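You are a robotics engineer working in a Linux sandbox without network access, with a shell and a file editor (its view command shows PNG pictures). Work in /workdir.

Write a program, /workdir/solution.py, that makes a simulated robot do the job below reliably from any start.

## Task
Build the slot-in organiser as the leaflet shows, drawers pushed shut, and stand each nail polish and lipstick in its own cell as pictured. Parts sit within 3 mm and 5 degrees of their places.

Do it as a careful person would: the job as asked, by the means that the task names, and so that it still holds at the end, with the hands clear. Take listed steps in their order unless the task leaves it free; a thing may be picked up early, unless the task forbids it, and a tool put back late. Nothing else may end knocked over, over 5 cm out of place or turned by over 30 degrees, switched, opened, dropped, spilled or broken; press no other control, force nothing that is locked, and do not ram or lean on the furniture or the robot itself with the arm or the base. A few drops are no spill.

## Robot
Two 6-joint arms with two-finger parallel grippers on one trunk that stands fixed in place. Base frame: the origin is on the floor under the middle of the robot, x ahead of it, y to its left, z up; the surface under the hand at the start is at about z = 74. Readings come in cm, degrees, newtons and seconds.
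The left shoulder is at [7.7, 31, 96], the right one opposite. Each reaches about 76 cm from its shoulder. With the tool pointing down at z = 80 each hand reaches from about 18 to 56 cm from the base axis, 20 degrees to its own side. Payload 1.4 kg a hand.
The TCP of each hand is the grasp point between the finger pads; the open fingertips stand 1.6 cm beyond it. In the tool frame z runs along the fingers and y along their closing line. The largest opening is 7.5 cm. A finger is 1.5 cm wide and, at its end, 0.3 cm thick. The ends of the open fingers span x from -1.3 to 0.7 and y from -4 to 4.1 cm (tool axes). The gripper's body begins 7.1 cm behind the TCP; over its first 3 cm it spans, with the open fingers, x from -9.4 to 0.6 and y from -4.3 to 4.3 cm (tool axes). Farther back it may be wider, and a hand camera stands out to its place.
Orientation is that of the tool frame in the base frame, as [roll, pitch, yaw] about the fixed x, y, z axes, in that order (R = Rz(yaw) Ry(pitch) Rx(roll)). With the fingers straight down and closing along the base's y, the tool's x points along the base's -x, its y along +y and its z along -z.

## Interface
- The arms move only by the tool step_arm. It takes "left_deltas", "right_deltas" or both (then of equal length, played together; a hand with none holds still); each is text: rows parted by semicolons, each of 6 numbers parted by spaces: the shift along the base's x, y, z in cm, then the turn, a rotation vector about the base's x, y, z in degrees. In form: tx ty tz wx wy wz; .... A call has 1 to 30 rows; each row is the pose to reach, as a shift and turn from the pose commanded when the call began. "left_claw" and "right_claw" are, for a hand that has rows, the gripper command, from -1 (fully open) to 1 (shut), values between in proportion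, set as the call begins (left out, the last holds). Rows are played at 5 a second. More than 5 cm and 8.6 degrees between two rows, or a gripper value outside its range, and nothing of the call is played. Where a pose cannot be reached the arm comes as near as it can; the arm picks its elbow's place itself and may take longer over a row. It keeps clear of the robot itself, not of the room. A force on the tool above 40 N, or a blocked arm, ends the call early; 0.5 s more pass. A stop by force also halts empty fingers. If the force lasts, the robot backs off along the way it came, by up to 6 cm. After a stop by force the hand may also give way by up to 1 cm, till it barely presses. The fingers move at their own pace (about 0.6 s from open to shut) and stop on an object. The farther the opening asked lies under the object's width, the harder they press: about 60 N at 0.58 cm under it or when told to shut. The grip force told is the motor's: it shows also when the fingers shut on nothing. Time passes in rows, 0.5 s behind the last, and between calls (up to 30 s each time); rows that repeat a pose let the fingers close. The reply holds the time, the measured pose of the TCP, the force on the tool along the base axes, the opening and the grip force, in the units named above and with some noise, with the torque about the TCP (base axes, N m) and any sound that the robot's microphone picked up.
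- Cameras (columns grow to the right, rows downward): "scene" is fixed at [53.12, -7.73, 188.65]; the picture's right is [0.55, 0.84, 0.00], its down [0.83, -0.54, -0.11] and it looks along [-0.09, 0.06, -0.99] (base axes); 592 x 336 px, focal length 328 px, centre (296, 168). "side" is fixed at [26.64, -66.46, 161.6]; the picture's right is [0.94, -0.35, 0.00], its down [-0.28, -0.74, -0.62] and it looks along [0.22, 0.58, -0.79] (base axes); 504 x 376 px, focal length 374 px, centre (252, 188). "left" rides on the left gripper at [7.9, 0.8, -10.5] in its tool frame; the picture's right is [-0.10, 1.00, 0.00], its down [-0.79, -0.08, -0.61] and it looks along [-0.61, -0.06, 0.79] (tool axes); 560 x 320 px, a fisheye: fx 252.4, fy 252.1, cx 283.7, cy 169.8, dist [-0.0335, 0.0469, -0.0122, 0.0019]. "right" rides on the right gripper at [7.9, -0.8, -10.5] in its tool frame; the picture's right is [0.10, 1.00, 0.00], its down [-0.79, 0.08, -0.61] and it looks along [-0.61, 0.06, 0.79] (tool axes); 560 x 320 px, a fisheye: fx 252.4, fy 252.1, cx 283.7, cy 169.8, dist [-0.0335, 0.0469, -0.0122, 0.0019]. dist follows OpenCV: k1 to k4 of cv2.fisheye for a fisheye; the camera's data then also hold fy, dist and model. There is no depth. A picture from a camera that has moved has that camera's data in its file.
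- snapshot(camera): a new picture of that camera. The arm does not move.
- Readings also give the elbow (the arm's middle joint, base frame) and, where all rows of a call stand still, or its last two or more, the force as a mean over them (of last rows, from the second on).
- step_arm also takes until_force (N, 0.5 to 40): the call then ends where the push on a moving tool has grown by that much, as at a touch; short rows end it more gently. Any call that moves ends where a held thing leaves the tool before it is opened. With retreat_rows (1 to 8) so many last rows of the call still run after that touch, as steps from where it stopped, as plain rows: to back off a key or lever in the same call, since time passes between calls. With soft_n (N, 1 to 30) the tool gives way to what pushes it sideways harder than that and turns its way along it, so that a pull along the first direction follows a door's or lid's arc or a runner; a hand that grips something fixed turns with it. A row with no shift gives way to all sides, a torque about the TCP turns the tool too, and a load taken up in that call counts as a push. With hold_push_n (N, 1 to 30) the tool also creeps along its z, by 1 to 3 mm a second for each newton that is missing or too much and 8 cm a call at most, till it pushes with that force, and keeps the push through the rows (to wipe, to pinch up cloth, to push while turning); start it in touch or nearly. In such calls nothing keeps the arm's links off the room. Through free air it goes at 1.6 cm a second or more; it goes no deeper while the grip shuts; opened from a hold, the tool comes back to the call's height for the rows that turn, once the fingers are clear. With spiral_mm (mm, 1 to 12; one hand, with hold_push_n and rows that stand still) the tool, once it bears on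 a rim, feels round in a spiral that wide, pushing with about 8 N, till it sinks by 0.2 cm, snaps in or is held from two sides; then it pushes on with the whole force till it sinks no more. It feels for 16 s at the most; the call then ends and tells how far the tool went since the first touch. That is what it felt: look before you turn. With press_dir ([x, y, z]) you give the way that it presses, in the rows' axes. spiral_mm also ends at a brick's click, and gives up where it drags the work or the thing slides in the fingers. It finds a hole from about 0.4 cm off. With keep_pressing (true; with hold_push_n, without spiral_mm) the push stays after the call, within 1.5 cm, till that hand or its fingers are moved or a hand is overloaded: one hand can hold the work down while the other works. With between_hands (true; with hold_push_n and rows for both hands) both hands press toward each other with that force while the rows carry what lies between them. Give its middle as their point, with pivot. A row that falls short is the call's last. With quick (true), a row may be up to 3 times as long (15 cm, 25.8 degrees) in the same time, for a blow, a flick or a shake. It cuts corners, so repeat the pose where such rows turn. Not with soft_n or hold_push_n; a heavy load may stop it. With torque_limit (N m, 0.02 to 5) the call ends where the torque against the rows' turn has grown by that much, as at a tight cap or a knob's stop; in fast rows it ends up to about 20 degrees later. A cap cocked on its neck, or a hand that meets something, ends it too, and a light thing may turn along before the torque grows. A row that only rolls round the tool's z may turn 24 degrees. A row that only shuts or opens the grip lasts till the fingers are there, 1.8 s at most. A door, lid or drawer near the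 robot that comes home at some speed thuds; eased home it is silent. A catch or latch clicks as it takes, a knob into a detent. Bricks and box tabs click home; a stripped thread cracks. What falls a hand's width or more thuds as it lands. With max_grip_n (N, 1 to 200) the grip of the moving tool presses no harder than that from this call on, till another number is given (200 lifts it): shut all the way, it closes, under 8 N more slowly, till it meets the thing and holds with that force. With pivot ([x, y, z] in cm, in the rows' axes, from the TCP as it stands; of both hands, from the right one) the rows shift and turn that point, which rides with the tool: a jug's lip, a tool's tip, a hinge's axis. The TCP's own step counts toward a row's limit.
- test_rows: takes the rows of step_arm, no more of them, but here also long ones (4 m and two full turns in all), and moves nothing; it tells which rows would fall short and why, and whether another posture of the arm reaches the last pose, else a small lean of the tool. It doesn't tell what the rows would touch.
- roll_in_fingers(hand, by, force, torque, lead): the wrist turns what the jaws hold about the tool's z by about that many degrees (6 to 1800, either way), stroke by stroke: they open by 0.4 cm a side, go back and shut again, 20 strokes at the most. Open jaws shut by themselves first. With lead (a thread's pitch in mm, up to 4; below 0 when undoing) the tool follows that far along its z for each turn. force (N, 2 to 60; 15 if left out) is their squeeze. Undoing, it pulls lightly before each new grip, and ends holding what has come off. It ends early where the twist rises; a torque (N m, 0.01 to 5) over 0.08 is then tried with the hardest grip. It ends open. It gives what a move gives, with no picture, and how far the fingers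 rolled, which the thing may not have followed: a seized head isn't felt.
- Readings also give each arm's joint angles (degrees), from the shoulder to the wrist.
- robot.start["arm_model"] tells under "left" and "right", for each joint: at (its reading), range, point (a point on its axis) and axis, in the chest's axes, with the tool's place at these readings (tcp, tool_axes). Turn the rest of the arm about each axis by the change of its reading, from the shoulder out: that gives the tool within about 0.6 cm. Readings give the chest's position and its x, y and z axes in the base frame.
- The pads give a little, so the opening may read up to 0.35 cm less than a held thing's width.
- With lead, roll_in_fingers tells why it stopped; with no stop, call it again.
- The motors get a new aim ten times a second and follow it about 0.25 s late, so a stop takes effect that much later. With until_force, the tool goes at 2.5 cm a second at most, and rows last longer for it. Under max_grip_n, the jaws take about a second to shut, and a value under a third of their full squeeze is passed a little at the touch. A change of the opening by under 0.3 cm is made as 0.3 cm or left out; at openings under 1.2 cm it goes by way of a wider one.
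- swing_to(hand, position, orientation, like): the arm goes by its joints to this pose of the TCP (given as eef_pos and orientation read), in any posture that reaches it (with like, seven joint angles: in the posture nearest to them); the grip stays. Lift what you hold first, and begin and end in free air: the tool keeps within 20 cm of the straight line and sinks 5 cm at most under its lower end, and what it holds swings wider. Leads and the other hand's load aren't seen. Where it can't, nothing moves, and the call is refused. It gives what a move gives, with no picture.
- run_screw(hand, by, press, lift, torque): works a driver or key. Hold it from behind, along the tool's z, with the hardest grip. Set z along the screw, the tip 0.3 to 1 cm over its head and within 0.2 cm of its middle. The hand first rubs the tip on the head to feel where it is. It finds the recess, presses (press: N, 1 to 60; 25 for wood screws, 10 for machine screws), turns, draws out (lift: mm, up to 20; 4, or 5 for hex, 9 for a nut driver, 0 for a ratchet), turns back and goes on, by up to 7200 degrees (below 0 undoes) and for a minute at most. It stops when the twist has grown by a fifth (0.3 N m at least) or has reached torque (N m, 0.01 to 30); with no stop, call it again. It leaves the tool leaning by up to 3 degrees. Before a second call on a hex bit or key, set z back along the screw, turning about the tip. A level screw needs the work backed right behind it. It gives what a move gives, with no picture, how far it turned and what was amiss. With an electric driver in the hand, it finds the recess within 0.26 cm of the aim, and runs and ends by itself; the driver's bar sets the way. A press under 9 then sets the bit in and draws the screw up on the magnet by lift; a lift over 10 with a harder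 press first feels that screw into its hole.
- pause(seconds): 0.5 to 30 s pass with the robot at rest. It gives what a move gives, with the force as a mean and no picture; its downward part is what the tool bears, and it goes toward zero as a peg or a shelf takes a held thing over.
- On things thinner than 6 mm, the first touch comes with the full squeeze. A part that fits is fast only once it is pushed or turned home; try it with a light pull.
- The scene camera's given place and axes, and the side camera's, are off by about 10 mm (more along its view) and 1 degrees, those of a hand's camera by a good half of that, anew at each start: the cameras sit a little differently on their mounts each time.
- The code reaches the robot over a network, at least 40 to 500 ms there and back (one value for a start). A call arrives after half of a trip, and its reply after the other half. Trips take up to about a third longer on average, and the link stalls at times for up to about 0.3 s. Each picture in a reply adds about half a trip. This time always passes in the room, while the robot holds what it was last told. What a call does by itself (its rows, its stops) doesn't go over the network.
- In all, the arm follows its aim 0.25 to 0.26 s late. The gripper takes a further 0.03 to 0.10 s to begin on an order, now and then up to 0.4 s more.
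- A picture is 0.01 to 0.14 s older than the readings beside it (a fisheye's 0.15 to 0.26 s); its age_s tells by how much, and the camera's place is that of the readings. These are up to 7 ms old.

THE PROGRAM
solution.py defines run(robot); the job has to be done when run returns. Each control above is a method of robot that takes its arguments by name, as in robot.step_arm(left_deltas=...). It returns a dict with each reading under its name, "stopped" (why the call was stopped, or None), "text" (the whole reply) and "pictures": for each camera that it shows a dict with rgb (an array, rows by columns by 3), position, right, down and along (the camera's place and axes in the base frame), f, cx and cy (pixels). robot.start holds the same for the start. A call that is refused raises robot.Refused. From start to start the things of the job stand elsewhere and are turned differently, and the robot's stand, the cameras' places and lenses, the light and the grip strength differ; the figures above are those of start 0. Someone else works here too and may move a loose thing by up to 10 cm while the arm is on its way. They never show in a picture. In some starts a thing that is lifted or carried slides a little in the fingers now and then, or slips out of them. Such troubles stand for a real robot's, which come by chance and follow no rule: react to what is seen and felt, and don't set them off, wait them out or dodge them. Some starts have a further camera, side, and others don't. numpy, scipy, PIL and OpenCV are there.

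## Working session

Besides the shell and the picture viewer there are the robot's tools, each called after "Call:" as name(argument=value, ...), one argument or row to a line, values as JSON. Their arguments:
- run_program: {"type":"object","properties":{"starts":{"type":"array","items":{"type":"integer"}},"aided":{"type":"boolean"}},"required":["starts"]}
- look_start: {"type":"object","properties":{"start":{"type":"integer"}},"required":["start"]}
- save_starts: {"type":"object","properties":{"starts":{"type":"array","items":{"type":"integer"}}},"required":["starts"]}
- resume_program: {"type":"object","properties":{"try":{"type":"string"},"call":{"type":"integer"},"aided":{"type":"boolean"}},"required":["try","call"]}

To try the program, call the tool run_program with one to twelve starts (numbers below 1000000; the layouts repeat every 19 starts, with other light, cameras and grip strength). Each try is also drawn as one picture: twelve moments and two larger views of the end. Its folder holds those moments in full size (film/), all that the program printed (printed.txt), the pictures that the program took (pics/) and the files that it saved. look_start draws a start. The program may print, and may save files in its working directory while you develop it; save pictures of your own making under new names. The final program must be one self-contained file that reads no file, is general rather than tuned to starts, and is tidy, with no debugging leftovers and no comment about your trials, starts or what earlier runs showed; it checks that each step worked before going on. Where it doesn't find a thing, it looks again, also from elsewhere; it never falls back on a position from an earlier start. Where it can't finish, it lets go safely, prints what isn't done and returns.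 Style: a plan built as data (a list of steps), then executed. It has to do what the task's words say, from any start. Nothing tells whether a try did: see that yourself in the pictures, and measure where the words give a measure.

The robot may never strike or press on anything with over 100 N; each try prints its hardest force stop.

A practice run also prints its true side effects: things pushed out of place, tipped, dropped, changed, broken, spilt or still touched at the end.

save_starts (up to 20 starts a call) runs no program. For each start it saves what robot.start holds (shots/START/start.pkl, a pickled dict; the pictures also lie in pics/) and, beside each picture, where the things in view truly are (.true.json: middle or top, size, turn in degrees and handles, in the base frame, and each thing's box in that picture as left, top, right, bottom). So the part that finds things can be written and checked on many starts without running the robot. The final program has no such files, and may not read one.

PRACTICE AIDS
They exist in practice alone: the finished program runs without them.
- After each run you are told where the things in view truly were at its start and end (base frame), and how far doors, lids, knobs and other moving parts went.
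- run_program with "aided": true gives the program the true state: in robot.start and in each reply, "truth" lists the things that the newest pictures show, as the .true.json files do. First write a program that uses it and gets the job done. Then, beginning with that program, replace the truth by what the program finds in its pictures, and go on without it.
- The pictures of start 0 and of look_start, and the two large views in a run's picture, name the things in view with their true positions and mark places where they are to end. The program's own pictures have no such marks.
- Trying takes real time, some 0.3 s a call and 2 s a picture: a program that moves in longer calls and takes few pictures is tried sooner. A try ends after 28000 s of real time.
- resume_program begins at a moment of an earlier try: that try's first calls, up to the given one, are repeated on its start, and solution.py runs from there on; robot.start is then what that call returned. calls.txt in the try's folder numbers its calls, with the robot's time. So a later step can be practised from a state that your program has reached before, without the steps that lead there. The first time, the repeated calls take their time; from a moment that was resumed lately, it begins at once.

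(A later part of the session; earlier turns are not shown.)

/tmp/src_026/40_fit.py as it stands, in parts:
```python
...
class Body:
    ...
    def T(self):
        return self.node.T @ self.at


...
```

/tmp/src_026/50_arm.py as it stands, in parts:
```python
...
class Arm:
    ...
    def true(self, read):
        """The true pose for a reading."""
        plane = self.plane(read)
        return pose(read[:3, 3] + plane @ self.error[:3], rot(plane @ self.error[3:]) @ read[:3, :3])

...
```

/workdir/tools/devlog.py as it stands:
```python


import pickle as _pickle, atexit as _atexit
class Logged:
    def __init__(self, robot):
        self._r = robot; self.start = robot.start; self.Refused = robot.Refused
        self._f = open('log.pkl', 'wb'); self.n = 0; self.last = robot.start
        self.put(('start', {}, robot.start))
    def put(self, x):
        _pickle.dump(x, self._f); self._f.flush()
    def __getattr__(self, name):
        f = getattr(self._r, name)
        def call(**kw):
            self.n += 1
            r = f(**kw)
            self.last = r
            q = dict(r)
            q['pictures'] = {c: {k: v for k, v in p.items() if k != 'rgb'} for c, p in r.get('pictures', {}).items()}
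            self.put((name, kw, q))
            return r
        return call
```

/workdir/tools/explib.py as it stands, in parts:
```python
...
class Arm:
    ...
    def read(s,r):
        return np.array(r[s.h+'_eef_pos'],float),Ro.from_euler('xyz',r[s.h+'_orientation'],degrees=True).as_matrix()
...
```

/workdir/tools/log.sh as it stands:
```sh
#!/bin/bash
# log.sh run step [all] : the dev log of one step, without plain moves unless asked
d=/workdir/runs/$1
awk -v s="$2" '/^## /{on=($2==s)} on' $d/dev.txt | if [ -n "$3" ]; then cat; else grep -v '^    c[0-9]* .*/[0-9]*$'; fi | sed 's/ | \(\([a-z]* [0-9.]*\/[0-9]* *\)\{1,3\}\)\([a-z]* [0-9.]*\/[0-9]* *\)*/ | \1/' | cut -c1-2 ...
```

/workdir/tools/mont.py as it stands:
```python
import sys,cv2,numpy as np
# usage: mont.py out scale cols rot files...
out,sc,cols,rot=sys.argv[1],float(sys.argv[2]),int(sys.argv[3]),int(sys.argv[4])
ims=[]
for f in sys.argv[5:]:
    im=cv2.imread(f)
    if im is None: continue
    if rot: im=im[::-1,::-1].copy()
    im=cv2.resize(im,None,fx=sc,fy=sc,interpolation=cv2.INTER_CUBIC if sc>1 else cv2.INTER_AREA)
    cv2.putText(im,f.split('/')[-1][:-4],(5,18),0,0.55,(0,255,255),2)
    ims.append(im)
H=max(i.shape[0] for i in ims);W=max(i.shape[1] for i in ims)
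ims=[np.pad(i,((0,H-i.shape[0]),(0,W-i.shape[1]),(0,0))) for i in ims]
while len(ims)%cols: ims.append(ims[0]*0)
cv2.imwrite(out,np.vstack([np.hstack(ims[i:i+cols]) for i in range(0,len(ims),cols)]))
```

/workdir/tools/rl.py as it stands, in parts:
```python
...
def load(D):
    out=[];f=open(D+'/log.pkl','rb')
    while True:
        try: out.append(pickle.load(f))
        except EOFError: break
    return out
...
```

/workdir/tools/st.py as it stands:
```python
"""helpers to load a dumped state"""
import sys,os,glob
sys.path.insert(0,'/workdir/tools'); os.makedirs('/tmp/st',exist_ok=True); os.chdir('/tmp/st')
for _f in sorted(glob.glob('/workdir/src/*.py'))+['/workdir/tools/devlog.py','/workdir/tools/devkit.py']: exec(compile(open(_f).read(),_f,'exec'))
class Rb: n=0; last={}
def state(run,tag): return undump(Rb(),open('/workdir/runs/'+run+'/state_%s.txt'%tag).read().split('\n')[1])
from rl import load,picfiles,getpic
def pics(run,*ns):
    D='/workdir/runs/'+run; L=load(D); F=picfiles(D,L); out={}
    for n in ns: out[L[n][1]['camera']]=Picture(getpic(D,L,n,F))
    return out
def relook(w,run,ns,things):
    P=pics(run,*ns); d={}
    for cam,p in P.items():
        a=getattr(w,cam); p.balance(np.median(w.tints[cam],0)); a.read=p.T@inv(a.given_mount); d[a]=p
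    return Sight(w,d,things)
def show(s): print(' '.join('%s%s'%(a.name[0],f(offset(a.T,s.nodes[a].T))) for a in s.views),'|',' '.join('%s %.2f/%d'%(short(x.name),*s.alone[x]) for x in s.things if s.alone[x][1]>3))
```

View /workdir/v/a.png

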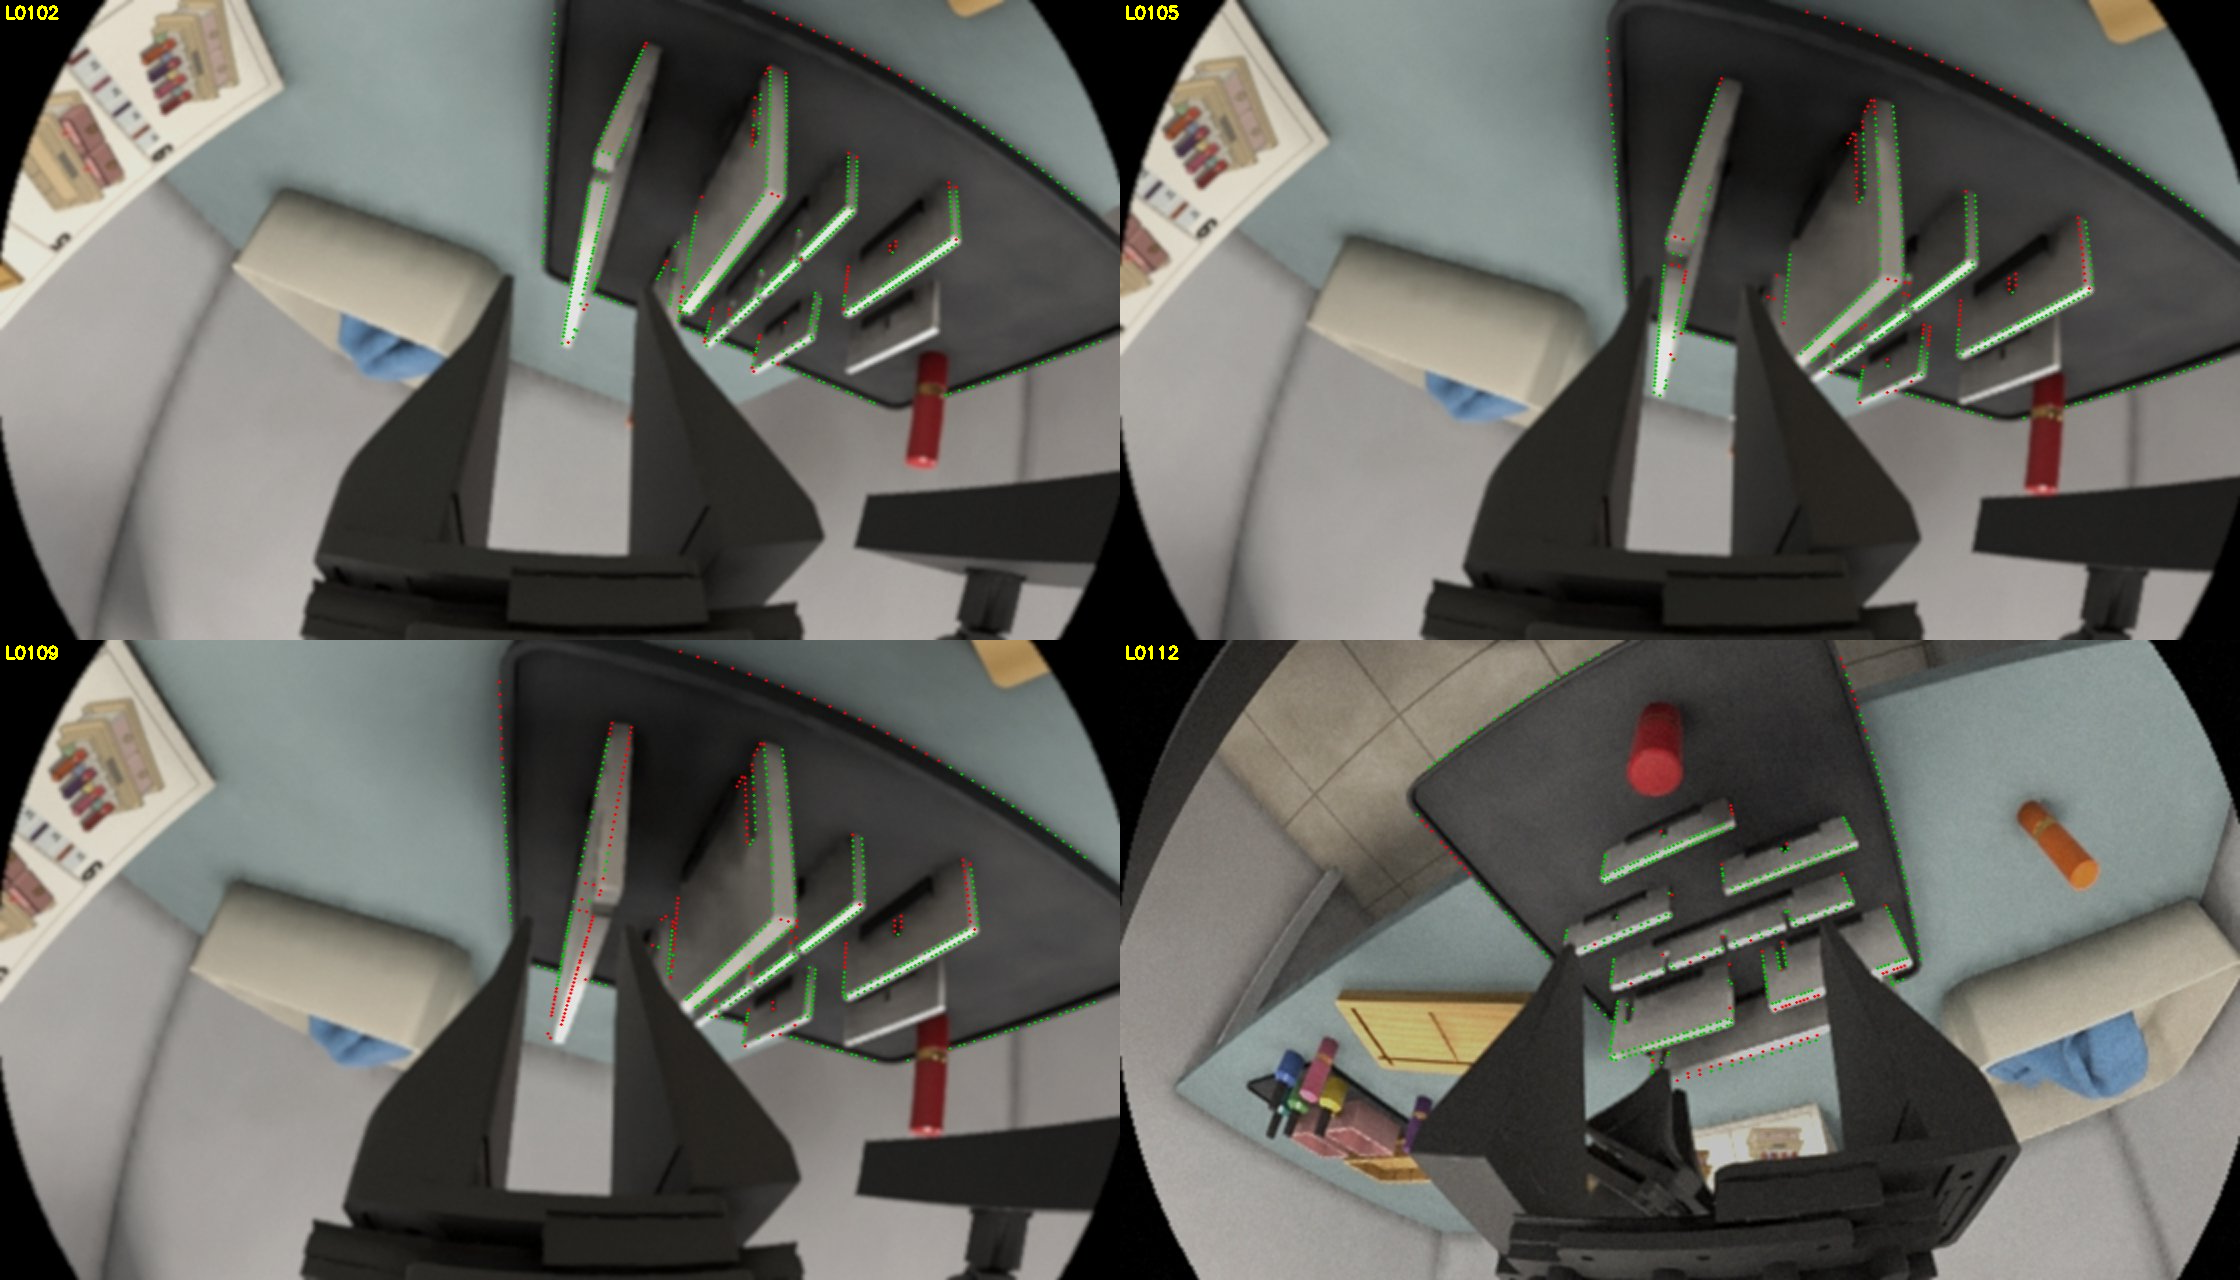

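```bash
cd /workdir && tools/log.sh 026_start12 5 all | head -34 | cut -c1-170; grep -h "left the tool" -B6 runs/023_start12/dev.txt runs/024_start1/dev.txt | grep -v truth | cut -c1-170 | head -40
```

```text
## 5 fit_in left side 0
    c120 t247 l n19 at[54.8 39.6 87.1] off[-0.09 0.04 0.03 -0.1 0.2 -0.5] F[0 -0 0] w1.84/0
  L121 0.3s l[-0.87 0.78 -0.01 0.1 -0.5 0.6] | lefsid 0.97/55 rac 0.54/75 londiv 0.89/43 
     truth lefsid err[0.04 0.30 0.02] yaw -90.0/-89 tilt 0.1/0
    c122 t249 l n2 at[54.8 39.6 87.2] off[-0.07 0.06 0.11 -0.1 0.1 -0.3] F[-0 -0 -1] w2.44/0
    c123 t252 l n10 at[54.0 40.2 82.9] off[0.04 -0.00 -0.10 -0.2 0.4 -0.3] F[1 1 -0] w2.44/0
  L124 0.3s l[-0.07 0.02 0.00 -0.0 -0.1 0.1] | lefsid 0.75/52 rac 0.45/80 londiv 0.93/33 
     truth lefsid err[0.01 0.34 0.02] yaw -90.0/-89 tilt 0.0/0
  L124w 0.3s l[-0.09 0.03 0.00 -0.1 -0.1 0.1] | lefsid 0.75/52 rac 0.45/80 londiv 0.93/32 
     truth lefsid err[0.02 0.31 0.02] yaw -90.0/-89 tilt 0.0/0
    c125 t255 l n9 at[54.0 40.1 80.3] off[0.08 0.02 0.10 -0.1 0.0 -0.1] F[-0 -0 0] w2.44/0
    c126 t256 l n4 at[53.9 40.1 80.3] off[0.07 0.03 0.03 0.1 0.0 -0.1] F[-0 -1 1] w0.50/58
    c127 t258 l n8 at[53.9 40.1 82.0] off[-0.01 -0.02 -0.09 -0.1 0.2 0.1] F[-0 -0 -2] w0.50/58
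    c128 t260 l n22 at[53.7 38.7 90.2] off[0.00 0.00 0.00 0.0 0.0 0.0] F[1 0 1] w0.00/41 stopped in row 5 (left hand): the held thing left the tool; the commanded pose is
FAILED stopped in row 5 (left hand): the held thing left the tool; the commanded pose is now the measured one
== f5_0 call 128 cpu 37
## 5 fit_in left side 1
    c129 t266 l n22 at[47.4 33.7 94.4] off[0.01 -0.03 0.00 -0.1 0.3 -0.1] F[0 0 -1] w0.00/42
    c130 t267 l n2 at[47.5 33.7 94.4] off[0.07 0.01 0.01 0.2 0.1 0.3] F[1 -0 1] w7.40/0
  find left side 1.62 [54.1 39.1 74.5] yaw 88 tilt 0
  L131 0.1s l[0.20 -0.25 0.41 1.9 1.3 -0.7] | lefsid 0.96/54
     truth lefsid err[-0.14 -0.99 -0.30] yaw -90.1/-89 tilt 0.0/4
  L131 0.1s l[-0.04 0.08 0.39 0.3 0.4 -0.1] | lefsid 0.97/51
     truth lefsid err[0.03 0.04 -0.30] yaw -91.8/-89 tilt 0.0/4
    c132 t273 l n23 at[53.5 41.3 87.3] off[0.07 0.03 0.07 0.2 -0.1 -0.0] F[-1 -1 0] w7.40/0
  L133 0.3s l[0.34 0.05 -0.28 0.1 3.2 2.2] | lefsid 0.83/46 rac 0.66/70 londiv 0.90/49 
     truth lefsid err[0.08 -0.25 -0.30] yaw -88.7/-89 tilt 0.0/4
    c134 t276 l n4 at[53.5 41.3 87.1] off[0.05 0.01 -0.17 0.2 0.2 -0.0] F[-0 -0 1] w2.34/0
    c135 t278 l n10 at[53.7 41.5 83.3] off[-0.01 -0.01 0.27 0.5 -0.2 0.0] F[0 0 0] w2.34/0
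  L136 0.2s l[-0.09 -0.05 -0.03 0.0 0.2 0.2] | lefsid 0.76/52 rac 0.64/75 londiv 0.96/28 
     truth lefsid err[0.07 -0.23 -0.30] yaw -88.7/-89 tilt 0.0/4
    c137 t281 l n9 at[53.8 41.3 80.2] off[0.06 -0.01 0.03 0.2 -0.2 -0.3] F[-1 -0 -1] w2.34/0
    c138 t282 l n4 at[53.9 41.4 80.2] off[0.10 0.01 0.03 0.2 -0.3 -0.0] F[0 -0 1] w0.50/58
    c139 t285 l n8 at[53.9 41.4 81.8] off[0.04 0.02 -0.14 -0.0 -0.1 -0.1] F[1 -1 -1] w0.50/58
    c18 t45 r n10 at[39.1 -7.6 80.8] off[0.01 -0.09 0.02 0.1 0.1 -0.1] F[-1 0 0] w2.38/0
  L19 0.2s r[0.03 0.02 -0.00 0.1 0.0 -0.0] | secdra 0.91/226 bas 0.96/233
    c20 t48 r n8 at[39.1 -7.4 78.8] off[-0.02 0.11 0.12 -0.0 0.0 0.2] F[1 1 1] w2.38/0
    c21 t49 r n4 at[39.1 -7.3 78.8] off[0.01 0.15 0.08 0.2 0.0 0.2] F[-0 -0 2] w0.20/58
    c22 t52 r n8 at[39.0 -7.5 80.5] off[-0.13 -0.12 -0.15 -0.3 0.3 0.1] F[1 -0 -2] w0.20/58
    c23 t57 r n30 at[48.9 -57.1 85.5] off[0.00 0.00 0.00 0.0 0.0 0.0] F[1 -1 1] w0.00/45 heard: thud stopped in row 25 (right hand): the held thing left the tool; the com
FAILED stopped in row 25 (right hand): the held thing left the tool; the commanded pose is now the measured one
--
  L178 0.5s r[0.05 -0.02 -0.02 0.0 0.0 0.0] | firdra 0.94/181 tra 0.98/69 secdra 0.75/28 grepol 0.80/70 teapol 0.72/61 blupol 0.82/52
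    c179 t425 r n8 at[44.5 -39.1 79.4] off[-0.05 0.04 0.01 -0.0 0.2 0.2] F[0 1 1] w2.38/0
    c180 t427 r n4 at[44.6 -39.2 79.4] off[0.06 -0.02 0.00 -0.1 -0.1 0.1] F[2 0 2] w0.20/52
    c181 t430 r n8 at[44.5 -39.1 81.0] off[-0.14 0.03 -0.25 0.1 0.4 0.1] F[-0 0 -1] w0.20/52
    c182 t434 l n18 at[20.9 42.4 102.9] off[-0.00 -0.12 -0.13 -0.3 0.1 -0.1] F[1 -0 -1] w7.45/0
    c183 t438 r n30 at[44.7 -38.2 100.1] off[0.00 0.00 0.00 0.0 0.0 0.0] F[0 1 1] w0.00/40 heard: thud stopped in row 8 (right hand): the held thing left the tool; the co
FAILED stopped in row 8 (right hand): the held thing left the tool; the commanded pose is now the measured one
```

```bash
cd /workdir && tools/log.sh 026_start15 10 all | head -30 | cut -c1-170; echo; grep -n "blocked" -B12 -A6 runs/026_start16/dev.txt | cut -c1-170 | head -50
```

```text
## 10 fit_in second drawer 0
    c393 t827 r n20 at[47.1 -67.9 84.5] off[-0.07 0.22 0.07 -0.0 -0.1 0.2] F[-1 1 0] w0.00/43
  L394 0.2s r[-0.02 -0.50 -0.17 -0.3 2.0 0.5] | secdra 0.97/140 tra 0.90/46 blupol 0.79/87
     truth secdra err[-0.19 0.66 -0.02] yaw -89.0/-89 tilt 0.1/0
    c395 t829 r n2 at[47.2 -68.0 84.5] off[0.02 0.16 0.11 -0.0 -0.2 -0.1] F[-1 1 -0] w2.39/0
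    c396 t832 r n10 at[48.2 -69.2 80.8] off[0.03 -0.05 0.18 -0.2 -0.1 0.2] F[0 0 0] w2.39/0
  L397 0.1s r[-0.10 -0.18 0.04 0.0 0.2 0.2] | secdra 0.88/165 tra 0.68/47 blupol 0.60/109
     truth secdra err[-0.19 0.68 -0.01] yaw -88.9/-89 tilt 0.1/0
    c398 t834 r n8 at[48.8 -70.1 79.1] off[0.05 -0.13 0.43 -0.3 -0.3 -0.1] F[-2 2 1] w2.39/0
    c399 t836 r n4 at[48.9 -70.2 78.9] off[0.14 -0.28 0.28 -0.6 -0.6 -0.2] F[-0 0 1] w0.22/58
    c400 t838 r n9 at[48.5 -70.1 80.3] off[-0.20 0.11 -0.34 0.3 0.5 0.2] F[1 0 -2] w0.22/58
    c401 t842 r n14 at[48.0 -54.4 81.7] off[0.08 -0.09 0.16 0.0 -0.2 0.2] F[-0 0 -0] w0.22/58
  L402 0.3s r[-0.21 0.05 -0.02 -1.2 -0.2 0.0] | secdra 0.84/160 tra 0.81/33 teapol 0.81/92 grip[0.14 -0.01 0.15 -0.0 -0.4 0.1]
     truth secdra err[-0.51 0.51 0.09] yaw -119.3/-120 tilt 1.3/1
    c403 t844 r n8 at[48.1 -54.1 79.8] off[0.03 -0.02 0.11 -0.0 -0.2 0.1] F[-1 -0 0] w0.22/58
    c404 t846 r n5 at[48.0 -54.0 79.4] off[-0.07 0.10 0.03 0.1 -0.0 0.1] F[2 -1 2] w0.22/58
    c405 t847 r n3 at[48.0 -54.0 79.4] off[-0.03 0.01 0.04 -0.1 -0.0 -0.1] F[0 0 -0] w0.22/58
    c406 t848 r n2 at[47.9 -54.0 79.3] off[-0.09 0.02 -0.04 -0.1 -0.0 -0.1] F[1 0 -0] w1.51/0
    c407 t851 r n9 at[48.5 -52.8 82.9] off[-0.11 -0.04 -0.09 0.1 0.1 0.1] F[-0 -0 -0] w1.51/0
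  L408 0.3s r[-0.03 0.07 0.08 -0.1 -0.3 0.1] | secdra 0.93/133 tra 0.79/41 blupol 0.69/28 
     truth secdra err[-0.49 0.55 0.00] yaw -120.0/-121 tilt 0.0/0
    c409 t858 r n30 at[47.8 -54.1 85.5] off[-0.03 0.07 0.17 -0.1 -0.0 0.1] F[5 -2 -0] w1.51/0
    c410 t859 r n1 at[47.7 -54.1 85.4] off[-0.10 0.06 0.08 -0.1 0.2 0.0] F[2 -1 -1] w1.51/0
  L411 0.4s r[-0.33 0.32 0.03 -0.3 0.4 0.9] | secdra 0.99/182 tra 0.97/61 teapol 0.83/54 
     truth secdra err[-0.38 0.73 -0.01] yaw -120.7/-121 tilt 0.0/0
    c412 t861 r n2 at[47.7 -54.1 85.3] off[-0.18 0.04 -0.03 0.1 0.2 0.3] F[-1 -0 0] w2.41/0
    c413 t863 r n9 at[48.0 -54.5 81.5] off[0.04 0.06 0.14 0.0 0.0 0.0] F[0 0 1] w2.41/0
  L414 0.3s r[-0.22 0.04 -0.05 -0.1 -0.1 -0.2] | secdra 0.95/212 tra 1.00/57 teapol 0.74/73 
     truth secdra err[-0.42 0.72 -0.01] yaw -120.8/-121 tilt 0.1/0
    c415 t866 r n8 at[47.8 -55.0 79.4] off[0.01 -0.07 0.09 0.1 0.1 0.3] F[2 -1 2] w2.41/0

122-== 3 call 59 cpu 29
123-## 3 draw_near rack 0
124-    c60 t157 l n27 at[33.8 35.8 87.7] off[0.16 0.06 0.04 0.2 -0.3 0.0] F[-0 1 0] w3.42/0
125-  L61 0.3s l[-0.04 -0.04 -0.08 -1.5 -1.8 -0.9] | redlip 0.91/46 rac 0.70/35 purlip 0.88/51 middiv 0.95/13 lefdiv 1.00/4 oralip 0.99/26
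126-     truth redlip err[-0.49 0.19 0.00] yaw -0.0/-49 tilt 0.1/0
127-    c62 t160 l n2 at[33.8 35.8 87.7] off[0.15 0.08 0.04 0.1 -0.2 -0.1] F[0 0 -1] w4.03/0
128-    c63 t162 l n10 at[34.1 35.9 83.5] off[-0.03 0.00 -0.08 0.1 -0.1 -0.2] F[-1 -1 -1] w4.03/0
129-  L64 0.3s l[-0.04 0.00 -0.04 -0.0 0.0 -0.0] | redlip 0.83/65 rac 0.44/22 purlip 0.89/66 middiv 0.83/12 lefdiv 1.00/3 oralip 1.00/8
130-     truth redlip err[-0.49 0.23 0.01] yaw -0.0/-49 tilt 0.1/0
131-    c65 t166 l n10 at[34.2 36.0 80.6] off[0.12 0.04 0.06 0.2 -0.1 -0.1] F[0 -1 -0] w4.03/0
132-    c66 t168 l n4 at[34.2 36.0 80.6] off[0.08 0.02 0.02 0.2 -0.0 -0.1] F[0 0 0] w2.11/55
133-    c67 t170 l n8 at[34.2 35.9 82.4] off[-0.02 -0.01 0.03 -0.0 -0.1 -0.1] F[-1 -0 -0] w2.11/55
134:    c68 t177 l n30 at[42.8 58.4 88.7] off[0.00 0.00 0.00 0.0 0.0 0.0] F[1 -0 -0] w2.11/56 the left forearm leant on something, up to 22 N stops so far: 1 stopped in r
135:FAILED stopped in row 30 (left hand): the arm was blocked; the commanded pose is now the measured one
136-== f3_0 call 68 cpu 31
137-## 3 draw_near rack 1
138-    c69 t185 l n30 at[37.2 21.5 95.2] off[3.08 5.39 7.65 -0.6 0.3 37.2] F[3 -0 1] w2.11/55 stops so far: 1
139-    c70 t188 l n12 at[34.2 16.0 88.1] off[0.08 -0.05 0.50 -0.1 0.1 0.3] F[-0 -2 5] w2.11/55 stops so far: 1
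140-  L71 0.3s l[-0.10 0.02 0.28 0.1 0.7 0.1] | oralip 0.69/28 rac 0.75/43 pinlip 0.95/42 bas 0.93/192 middiv 1.00/8 rigdiv 1.00/30
141-     truth oralip err[-0.31 0.15 -7.41] yaw -0.0/-124 tilt 0.0/1
```

```bash
cd /workdir && ls runs/026_start16 | grep -v '^L' | head -30; ls runs/026_start16/film | head; ls shots/16/pics; sed -n 1,202p src/65_find.py
```

```text
calls.txt
dev.txt
errs.txt
film
film.png
log.pkl
pics
printed.txt
solution.py
state_1.txt
state_2.txt
state_3.txt
state_end.txt
state_f3_0.txt
state_f3_1.txt
state_f3_2.txt
state_f3_3.txt
state_f3_4.txt
state_f3_5.txt
00_0s.png
01_14s.png
02_53s.png
03_73s.png
04_95s.png
05_130s.png
06_157s.png
07_199s.png
08_241s.png
09_287s.png
000_left.json
000_left.png
000_left.true.json
000_right.json
000_right.png
000_right.true.json
000_scene.json
000_scene.png
000_scene.true.json
000_side.json
000_side.png
000_side.true.json


# ----------------------------------------------------------------------------------------------
# Finding things in a whole picture
# ----------------------------------------------------------------------------------------------

WORK_AREA = box(20, 85, -80, 70, 0, 0)[:, :2]
TABLE_COLOUR = np.array([138.0, 150.0, 147.0], np.float32)


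def table_tint(picture):
    """How the table's colour in a picture differs from its true one; nothing if little of the table shows."""
    spots = apply(inv(picture.T), list(itertools.product(range(38, 80), range(-70, 70), [TABLE])))
    pixels = picture.project(spots)
    colours = picture.colours(pixels[picture.inside(pixels) & (spots[:, 2] > 1)])
    colours = colours[(colours.max(1) > 80) & (colours[:, 0] < 1.15 * colours[:, 1])]
    if len(colours) < 500:
        return []
    usual = np.median(colours, 0)
    for _ in range(6):
        ratio = np.log((colours + 1) / (usual + 1))
        level = ratio.mean(1)
        weight = np.exp(-((ratio - level[:, None]) ** 2).sum(1) / 0.06**2 - (level / 0.35) ** 2) + 1e-9
        usual = weight @ colours / weight.sum()
    return [(usual / TABLE_COLOUR).astype(np.float32)]


def disc(radius):
    return cv2.getStructuringElement(cv2.MORPH_ELLIPSE, (2 * radius + 1,) * 2)


class Search:
    """One picture taken from a known place, and the parts of it that are hidden or already accounted for."""

    def __init__(self, world, picture, T):
        self.world, self.picture, self.T, self.back = world, picture, T, inv(T)
        self.view = Body(picture, Node(T))
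        self.pixels = np.stack(np.meshgrid(*map(np.arange, picture.size)), -1)
        ground = self.ground(self.pixels, TABLE + 2)[..., :2]
        self.area = picture.inside(self.pixels, 1) & ((ground > WORK_AREA[0]) & (ground < WORK_AREA[1])).all(-1)
        self.screens = [Body(Gripper(arm.opening), Node(arm.T)) for arm in world.arms]
        self.hidden, self.taken = ~picture.inside(self.pixels, 1), np.zeros(self.area.shape, bool)
        for arm, screen in zip(world.arms, self.screens):
            for lump in screen.what.lumps:
                self.hidden |= self.mask(apply(arm.T, lump.points), 2)
            for ball in arm.balls(arm.T, arm.opening):
                if ball[3] > 2 and np.linalg.norm(ball[:3] - T[:3, 3]) > 18:
                    self.hidden |= self.mask(ball[:3] + 0.75 * ball[3] * corners(box(-1, 1, -1, 1, -1, 1)))

    def ground(self, pixels, height):
        """Where the rays of pixels meet a level plane."""
        rays = self.picture.rays(pixels) @ self.T[:3, :3].T
        return self.T[:3, 3] + rays * (height - self.T[2, 3]) / np.minimum(rays[..., 2:], -0.05)

    def figure(self, points):
        """The outline, in pixels, of the convex body round points of the room."""
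        P = apply(self.back, points)
        if self.picture.fisheye:
            P = ((P[:, None] + P) / 2).reshape(-1, 3)
        P = P[P[:, 2] > 0.5]
        return cv2.convexHull(self.picture.project(P).astype(np.float32))[:, 0] if len(P) > 2 else None

    def mask(self, points, wider=0):
        mask, figure = np.zeros(self.area.shape, np.uint8), self.figure(points)
        if figure is not None:
            cv2.fillConvexPoly(mask, np.rint(np.clip(figure, -3000, 3000)).astype(np.int32), 1)
        return cv2.dilate(mask, disc(wider)) > 0

    def claim(self, thing):
        points = thing.shape.skin if isinstance(thing.shape, Round) else corners(thing.shape.hull)
        if thing in self.world.fixtures:
            points = (thing.shape.skin - thing.middle) * (0.8, 0.8, 0.6) + thing.middle
            points = points[ConvexHull(points).vertices]
        self.taken |= self.mask(apply(thing.T, points), 1)

    def from_above(self, image, height):
        """An image of the picture laid out on a level plane: one cell for each centimetre of x and y."""
        spots = np.stack(np.meshgrid(np.arange(100), np.arange(200) - 100, [height], indexing="ij"), -1)[:, :, 0]
        P = apply(self.back, spots)
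        pixels = self.picture.project(P)
        shown = self.picture.inside(pixels, 1) & (P[..., 2] > 1)
        return np.uint8(shown & (self.picture.colours(pixels, np.float32(image * ~self.hidden)) > 0.5))

    def table(self):
        """The cells of the table that show bare."""
        bare = cv2.morphologyEx(self.from_above(likeness("table", self.picture.rgb), TABLE), cv2.MORPH_OPEN, disc(1))
        patches, count = ndimage.label(bare)
        large = 1 + np.flatnonzero(ndimage.sum(bare, patches, range(1, count + 1)) > 150)
        return np.argwhere(np.isin(patches, large)) - (0, 100)

    def fixtures(self):
        """Boxes round the large pale things on the table."""
        rgb = self.picture.rgb
        pale = (rgb.max(-1) > 100) & (likeness("table", rgb) < 0.3) & (likeness("wood", rgb) < 0.6) & ~self.taken
        cells = self.from_above(pale & (likeness("rose", rgb) < 0.5), TABLE + 3)
        cells *= self.world.on_table(np.moveaxis(np.indices(cells.shape), 0, -1) - (0, 100)) > 2
        cells = cv2.morphologyEx(cv2.morphologyEx(cells, cv2.MORPH_OPEN, disc(1)), cv2.MORPH_CLOSE, disc(2))
        found = []
        for outline in cv2.findContours(cells, cv2.RETR_EXTERNAL, cv2.CHAIN_APPROX_SIMPLE)[0]:
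            if np.prod(cv2.minAreaRect(outline)[1]) > 480:
                filled = np.argwhere(cv2.fillConvexPoly(np.zeros_like(cells), cv2.convexHull(outline), 1)) - (0, 100)
                strips = [filled[filled[:, 0] // 3 == row] for row in np.unique(filled[:, 0] // 3)]
                boxes = [np.c_[[strip.min(0) - 0.5, strip.max(0) + 0.5], [0, 11]] for strip in strips]
                found.append(Thing("fixture", Solid("white", boxes, spacing=9)))
                found[-1].put(None, shift(z=TABLE), np.zeros(6))
        return found

    def guesses(self, thing, stances):
        """Poses at which the thing's figure fills a patch of its colour, the best first, with their merits."""
        unknown = self.hidden | self.taken
        like = seeds = np.float32(likeness(thing.shape.material, self.picture.rgb) * ~unknown)
        if thing.shape.material == "dark":
            like = np.float32((1 - likeness("table", self.picture.rgb)) * ~unknown)
        inner = np.where(unknown, np.float32(0.4), like)
        patches, _ = ndimage.label(ndimage.binary_dilation((seeds > 0.5) & self.area))
        found = []
        for index, place in enumerate(ndimage.find_objects(patches), 1):
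            patch = self.pixels[place][(patches[place] == index) & (seeds[place] > 0.5)]
            for stance, yaws in stances:
                found += self._laid(thing, stance, yaws, patch, inner, like)
        return sorted(found, key=lambda guess: -guess[0])

    def _laid(self, thing, stance, yaws, patch, inner, like):
        middle = apply(stance, thing.shape.skin.mean(0))
        centre = self.ground(patch.mean(0), TABLE + middle[2])
        rim = max(2, round(0.8 * self.picture.f[0] / np.linalg.norm(centre - self.T[:3, 3])))
        found = []
        for yaw in yaws:
            T = flat(*centre, yaw) @ pose(-middle) @ stance
            figure = self.figure(apply(T, thing.shape.skin))
            if figure is None or not 0.15 < len(patch) / (cv2.contourArea(figure) + 1) < 8:
                continue
            corner = np.floor(figure.min(0)).astype(int) - rim
            size = np.ceil(figure.max(0)).astype(int) + rim + 1 - corner
            stencil = np.zeros(size[::-1], np.uint8)
            cv2.fillConvexPoly(stencil, np.rint((figure - corner) * 16).astype(np.int32), 1, shift=4)
            ring = cv2.dilate(stencil, disc(rim)) - stencil
            play = np.abs(np.ptp(patch, axis=0) - np.ptp(figure, axis=0)).astype(int) // 2 + 2 * rim + size // 6
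            merit = 0
            for image, kernel, sign in ((inner, cv2.erode(stencil, np.ones((2, 2))), 1), (like, ring, -1)):
                window = cv2.warpAffine(image, np.c_[np.eye(2), play - corner], tuple((size + 2 * play).tolist()))
                merit += sign * cv2.matchTemplate(window, np.float32(kernel / max(1, kernel.sum())), cv2.TM_CCORR)
            _, best, _, at = cv2.minMaxLoc(merit)
            found.append((best, pose(self.ground(patch.mean(0) + at - play, centre[2]) - centre) @ T))
        return found

    def fitted(self, thing, T):
        """A resting pose drawn onto the picture's edges, and the share of its edges that the picture bears out."""
        if thing.shape.material != "dark":
            middle = apply(T, thing.middle)
            rise = self.world.floor(middle) - TABLE
            T = pose((middle - self.T[:3, 3]) * rise / (middle[2] - self.T[2, 3])) @ T
        node, fit = Node(T), Fit()
        fit.tie(node, None, T, [0.6, 0.6, 0.02, 0.1, 0.1, 5], pose(thing.middle, T[:3, :3].T))
        fit.see(self.view, [Body(thing.shape, node)], self.screens)
        fit.sweep(8, 300).refine()
        return node.T, fit.support()[0]

    def find(self, thing, stances, near=None, within=1e3):
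        """The best pose for a thing with its merit (2 at best), or None."""
        tried = []
        for merit, T in self.guesses(thing, stances):
            if merit < 0.3 or len(tried) > 3:
                break
            close = near is None or np.linalg.norm(apply(T, thing.middle)[:2] - near[:2]) < within
            if close and all(max(apart(T, U) / np.array([2, 25])) > 1 for _, U, _ in tried):
                fitted, support = self.fitted(thing, T)
                tried.append((merit + support, T, fitted))
        return max(tried, key=lambda each: each[0])[::2] if tried else None

    def share(self, material, thing):
        """Where the pixels of a material lie that show on a tray, in the tray's axes."""
        shown = self.mask(apply(thing.T, thing.shape.skin)) & ~self.hidden & (likeness(material, self.picture.rgb) > 0.5)
        return apply(inv(thing.T), self.ground(self.pixels[shown], TABLE + 3))

    def sample(self, thing, T, points):
        """The colours at points of a thing that stands at T, or None if they are mostly out of sight."""
        P = apply(self.back @ T, points)
        pixels = self.picture.project(P)
        shown = self.picture.inside(pixels) & (P[:, 2] > 1) & ~thing.shape.hides(apply(inv(T), self.T[:3, 3]), points)
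        shown &= self.picture.colours(pixels, np.float32(self.hidden)) < 0.1
        for other in self.world.near(T[:3, 3]):
            if other is not thing:
                shown &= ~other.shape.hides(apply(inv(other.T), self.T[:3, 3]), apply(inv(other.T) @ T, points))
        return self.picture.colours(pixels[shown]) if shown.mean() > 0.3 else None

    def facing(self, thing, T):
        """How well the picture agrees that a thing faces as it does at T, by its knob, label or groove; 0 if these
        are out of sight."""
        along = np.linspace(-1, 1, 20)[:, None] * (1, 0, 0)
        if thing.shape is DRAWER:
            mark, plain = 0.4 * along + (0, -4.5, 2.92), 0.5 * along + 2.2 * np.sign(along) + (0, -4.5, 2.92)
        elif thing.shape is DECK:
            mark, plain = 2.6 * along + (0, -4.72, 2.3), 1.5 * along + 5.5 * np.sign(along) + (0, -4.72, 2.3)
        else:
            mark, plain = (8 * along + (0, y, BASE_TOP + 0.02) for y in (GROOVE_Y, GROOVE_Y + 1.2))
        mark, plain = self.sample(thing, T, mark), self.sample(thing, T, plain)
        if mark is None or plain is None:
            return 0.0
        if thing.shape is DRAWER:
            return likeness("wood", mark).mean() - likeness("wood", plain).mean() - 0.2
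        return 0.85 - np.median(mark[:, 0]) / np.median(plain[:, 0])
```

```bash
cd /workdir && python3 tools/mont.py v/a.png 1.0 2 0 shots/16/pics/000_scene.png shots/16/pics/000_side.png runs/026_start16/film/06_157s.png runs/026_start16/film/07_199s.png; python3 - <<'E'
import json
t=json.load(open('/workdir/shots/16/pics/000_scene.true.json'))
for x in (t if isinstance(t,list) else t['things']): 
    if not any(k in x['name'] for k in ('polish','lipstick','divider','panel','drawer')): print({k:v for k,v in x.items() if k!='box'})
exec(open('/workdir/tools/st.py').read())
w=state('026_start16','f3_0')
for fx in w.fixtures: print(fx.T[:3,3], fx.shape.hull)
E
```

```text
{'name': 'organiser base', 'centre': [53.5, -10.2, 75.0], 'size': [21.4, 11.6, 2.0], 'yaw': -134.0, 'tilt': 0, 'foot_top_z': [74.0, 76.0]}
{'name': 'top deck', 'centre': [60.5, -41.5, 76.2], 'size': [21.4, 11.6, 3.4], 'yaw': -90.0, 'tilt': 0, 'foot_top_z': [74.5, 77.9]}
[ 0.5  -0.02 74.  ] [[ 68.5 -31.5   0. ]
 [ 89.5  15.5  11. ]]
[ 0.5  -0.02 74.  ] [[54.5 35.5  0. ]
 [81.5 67.5 11. ]]
```

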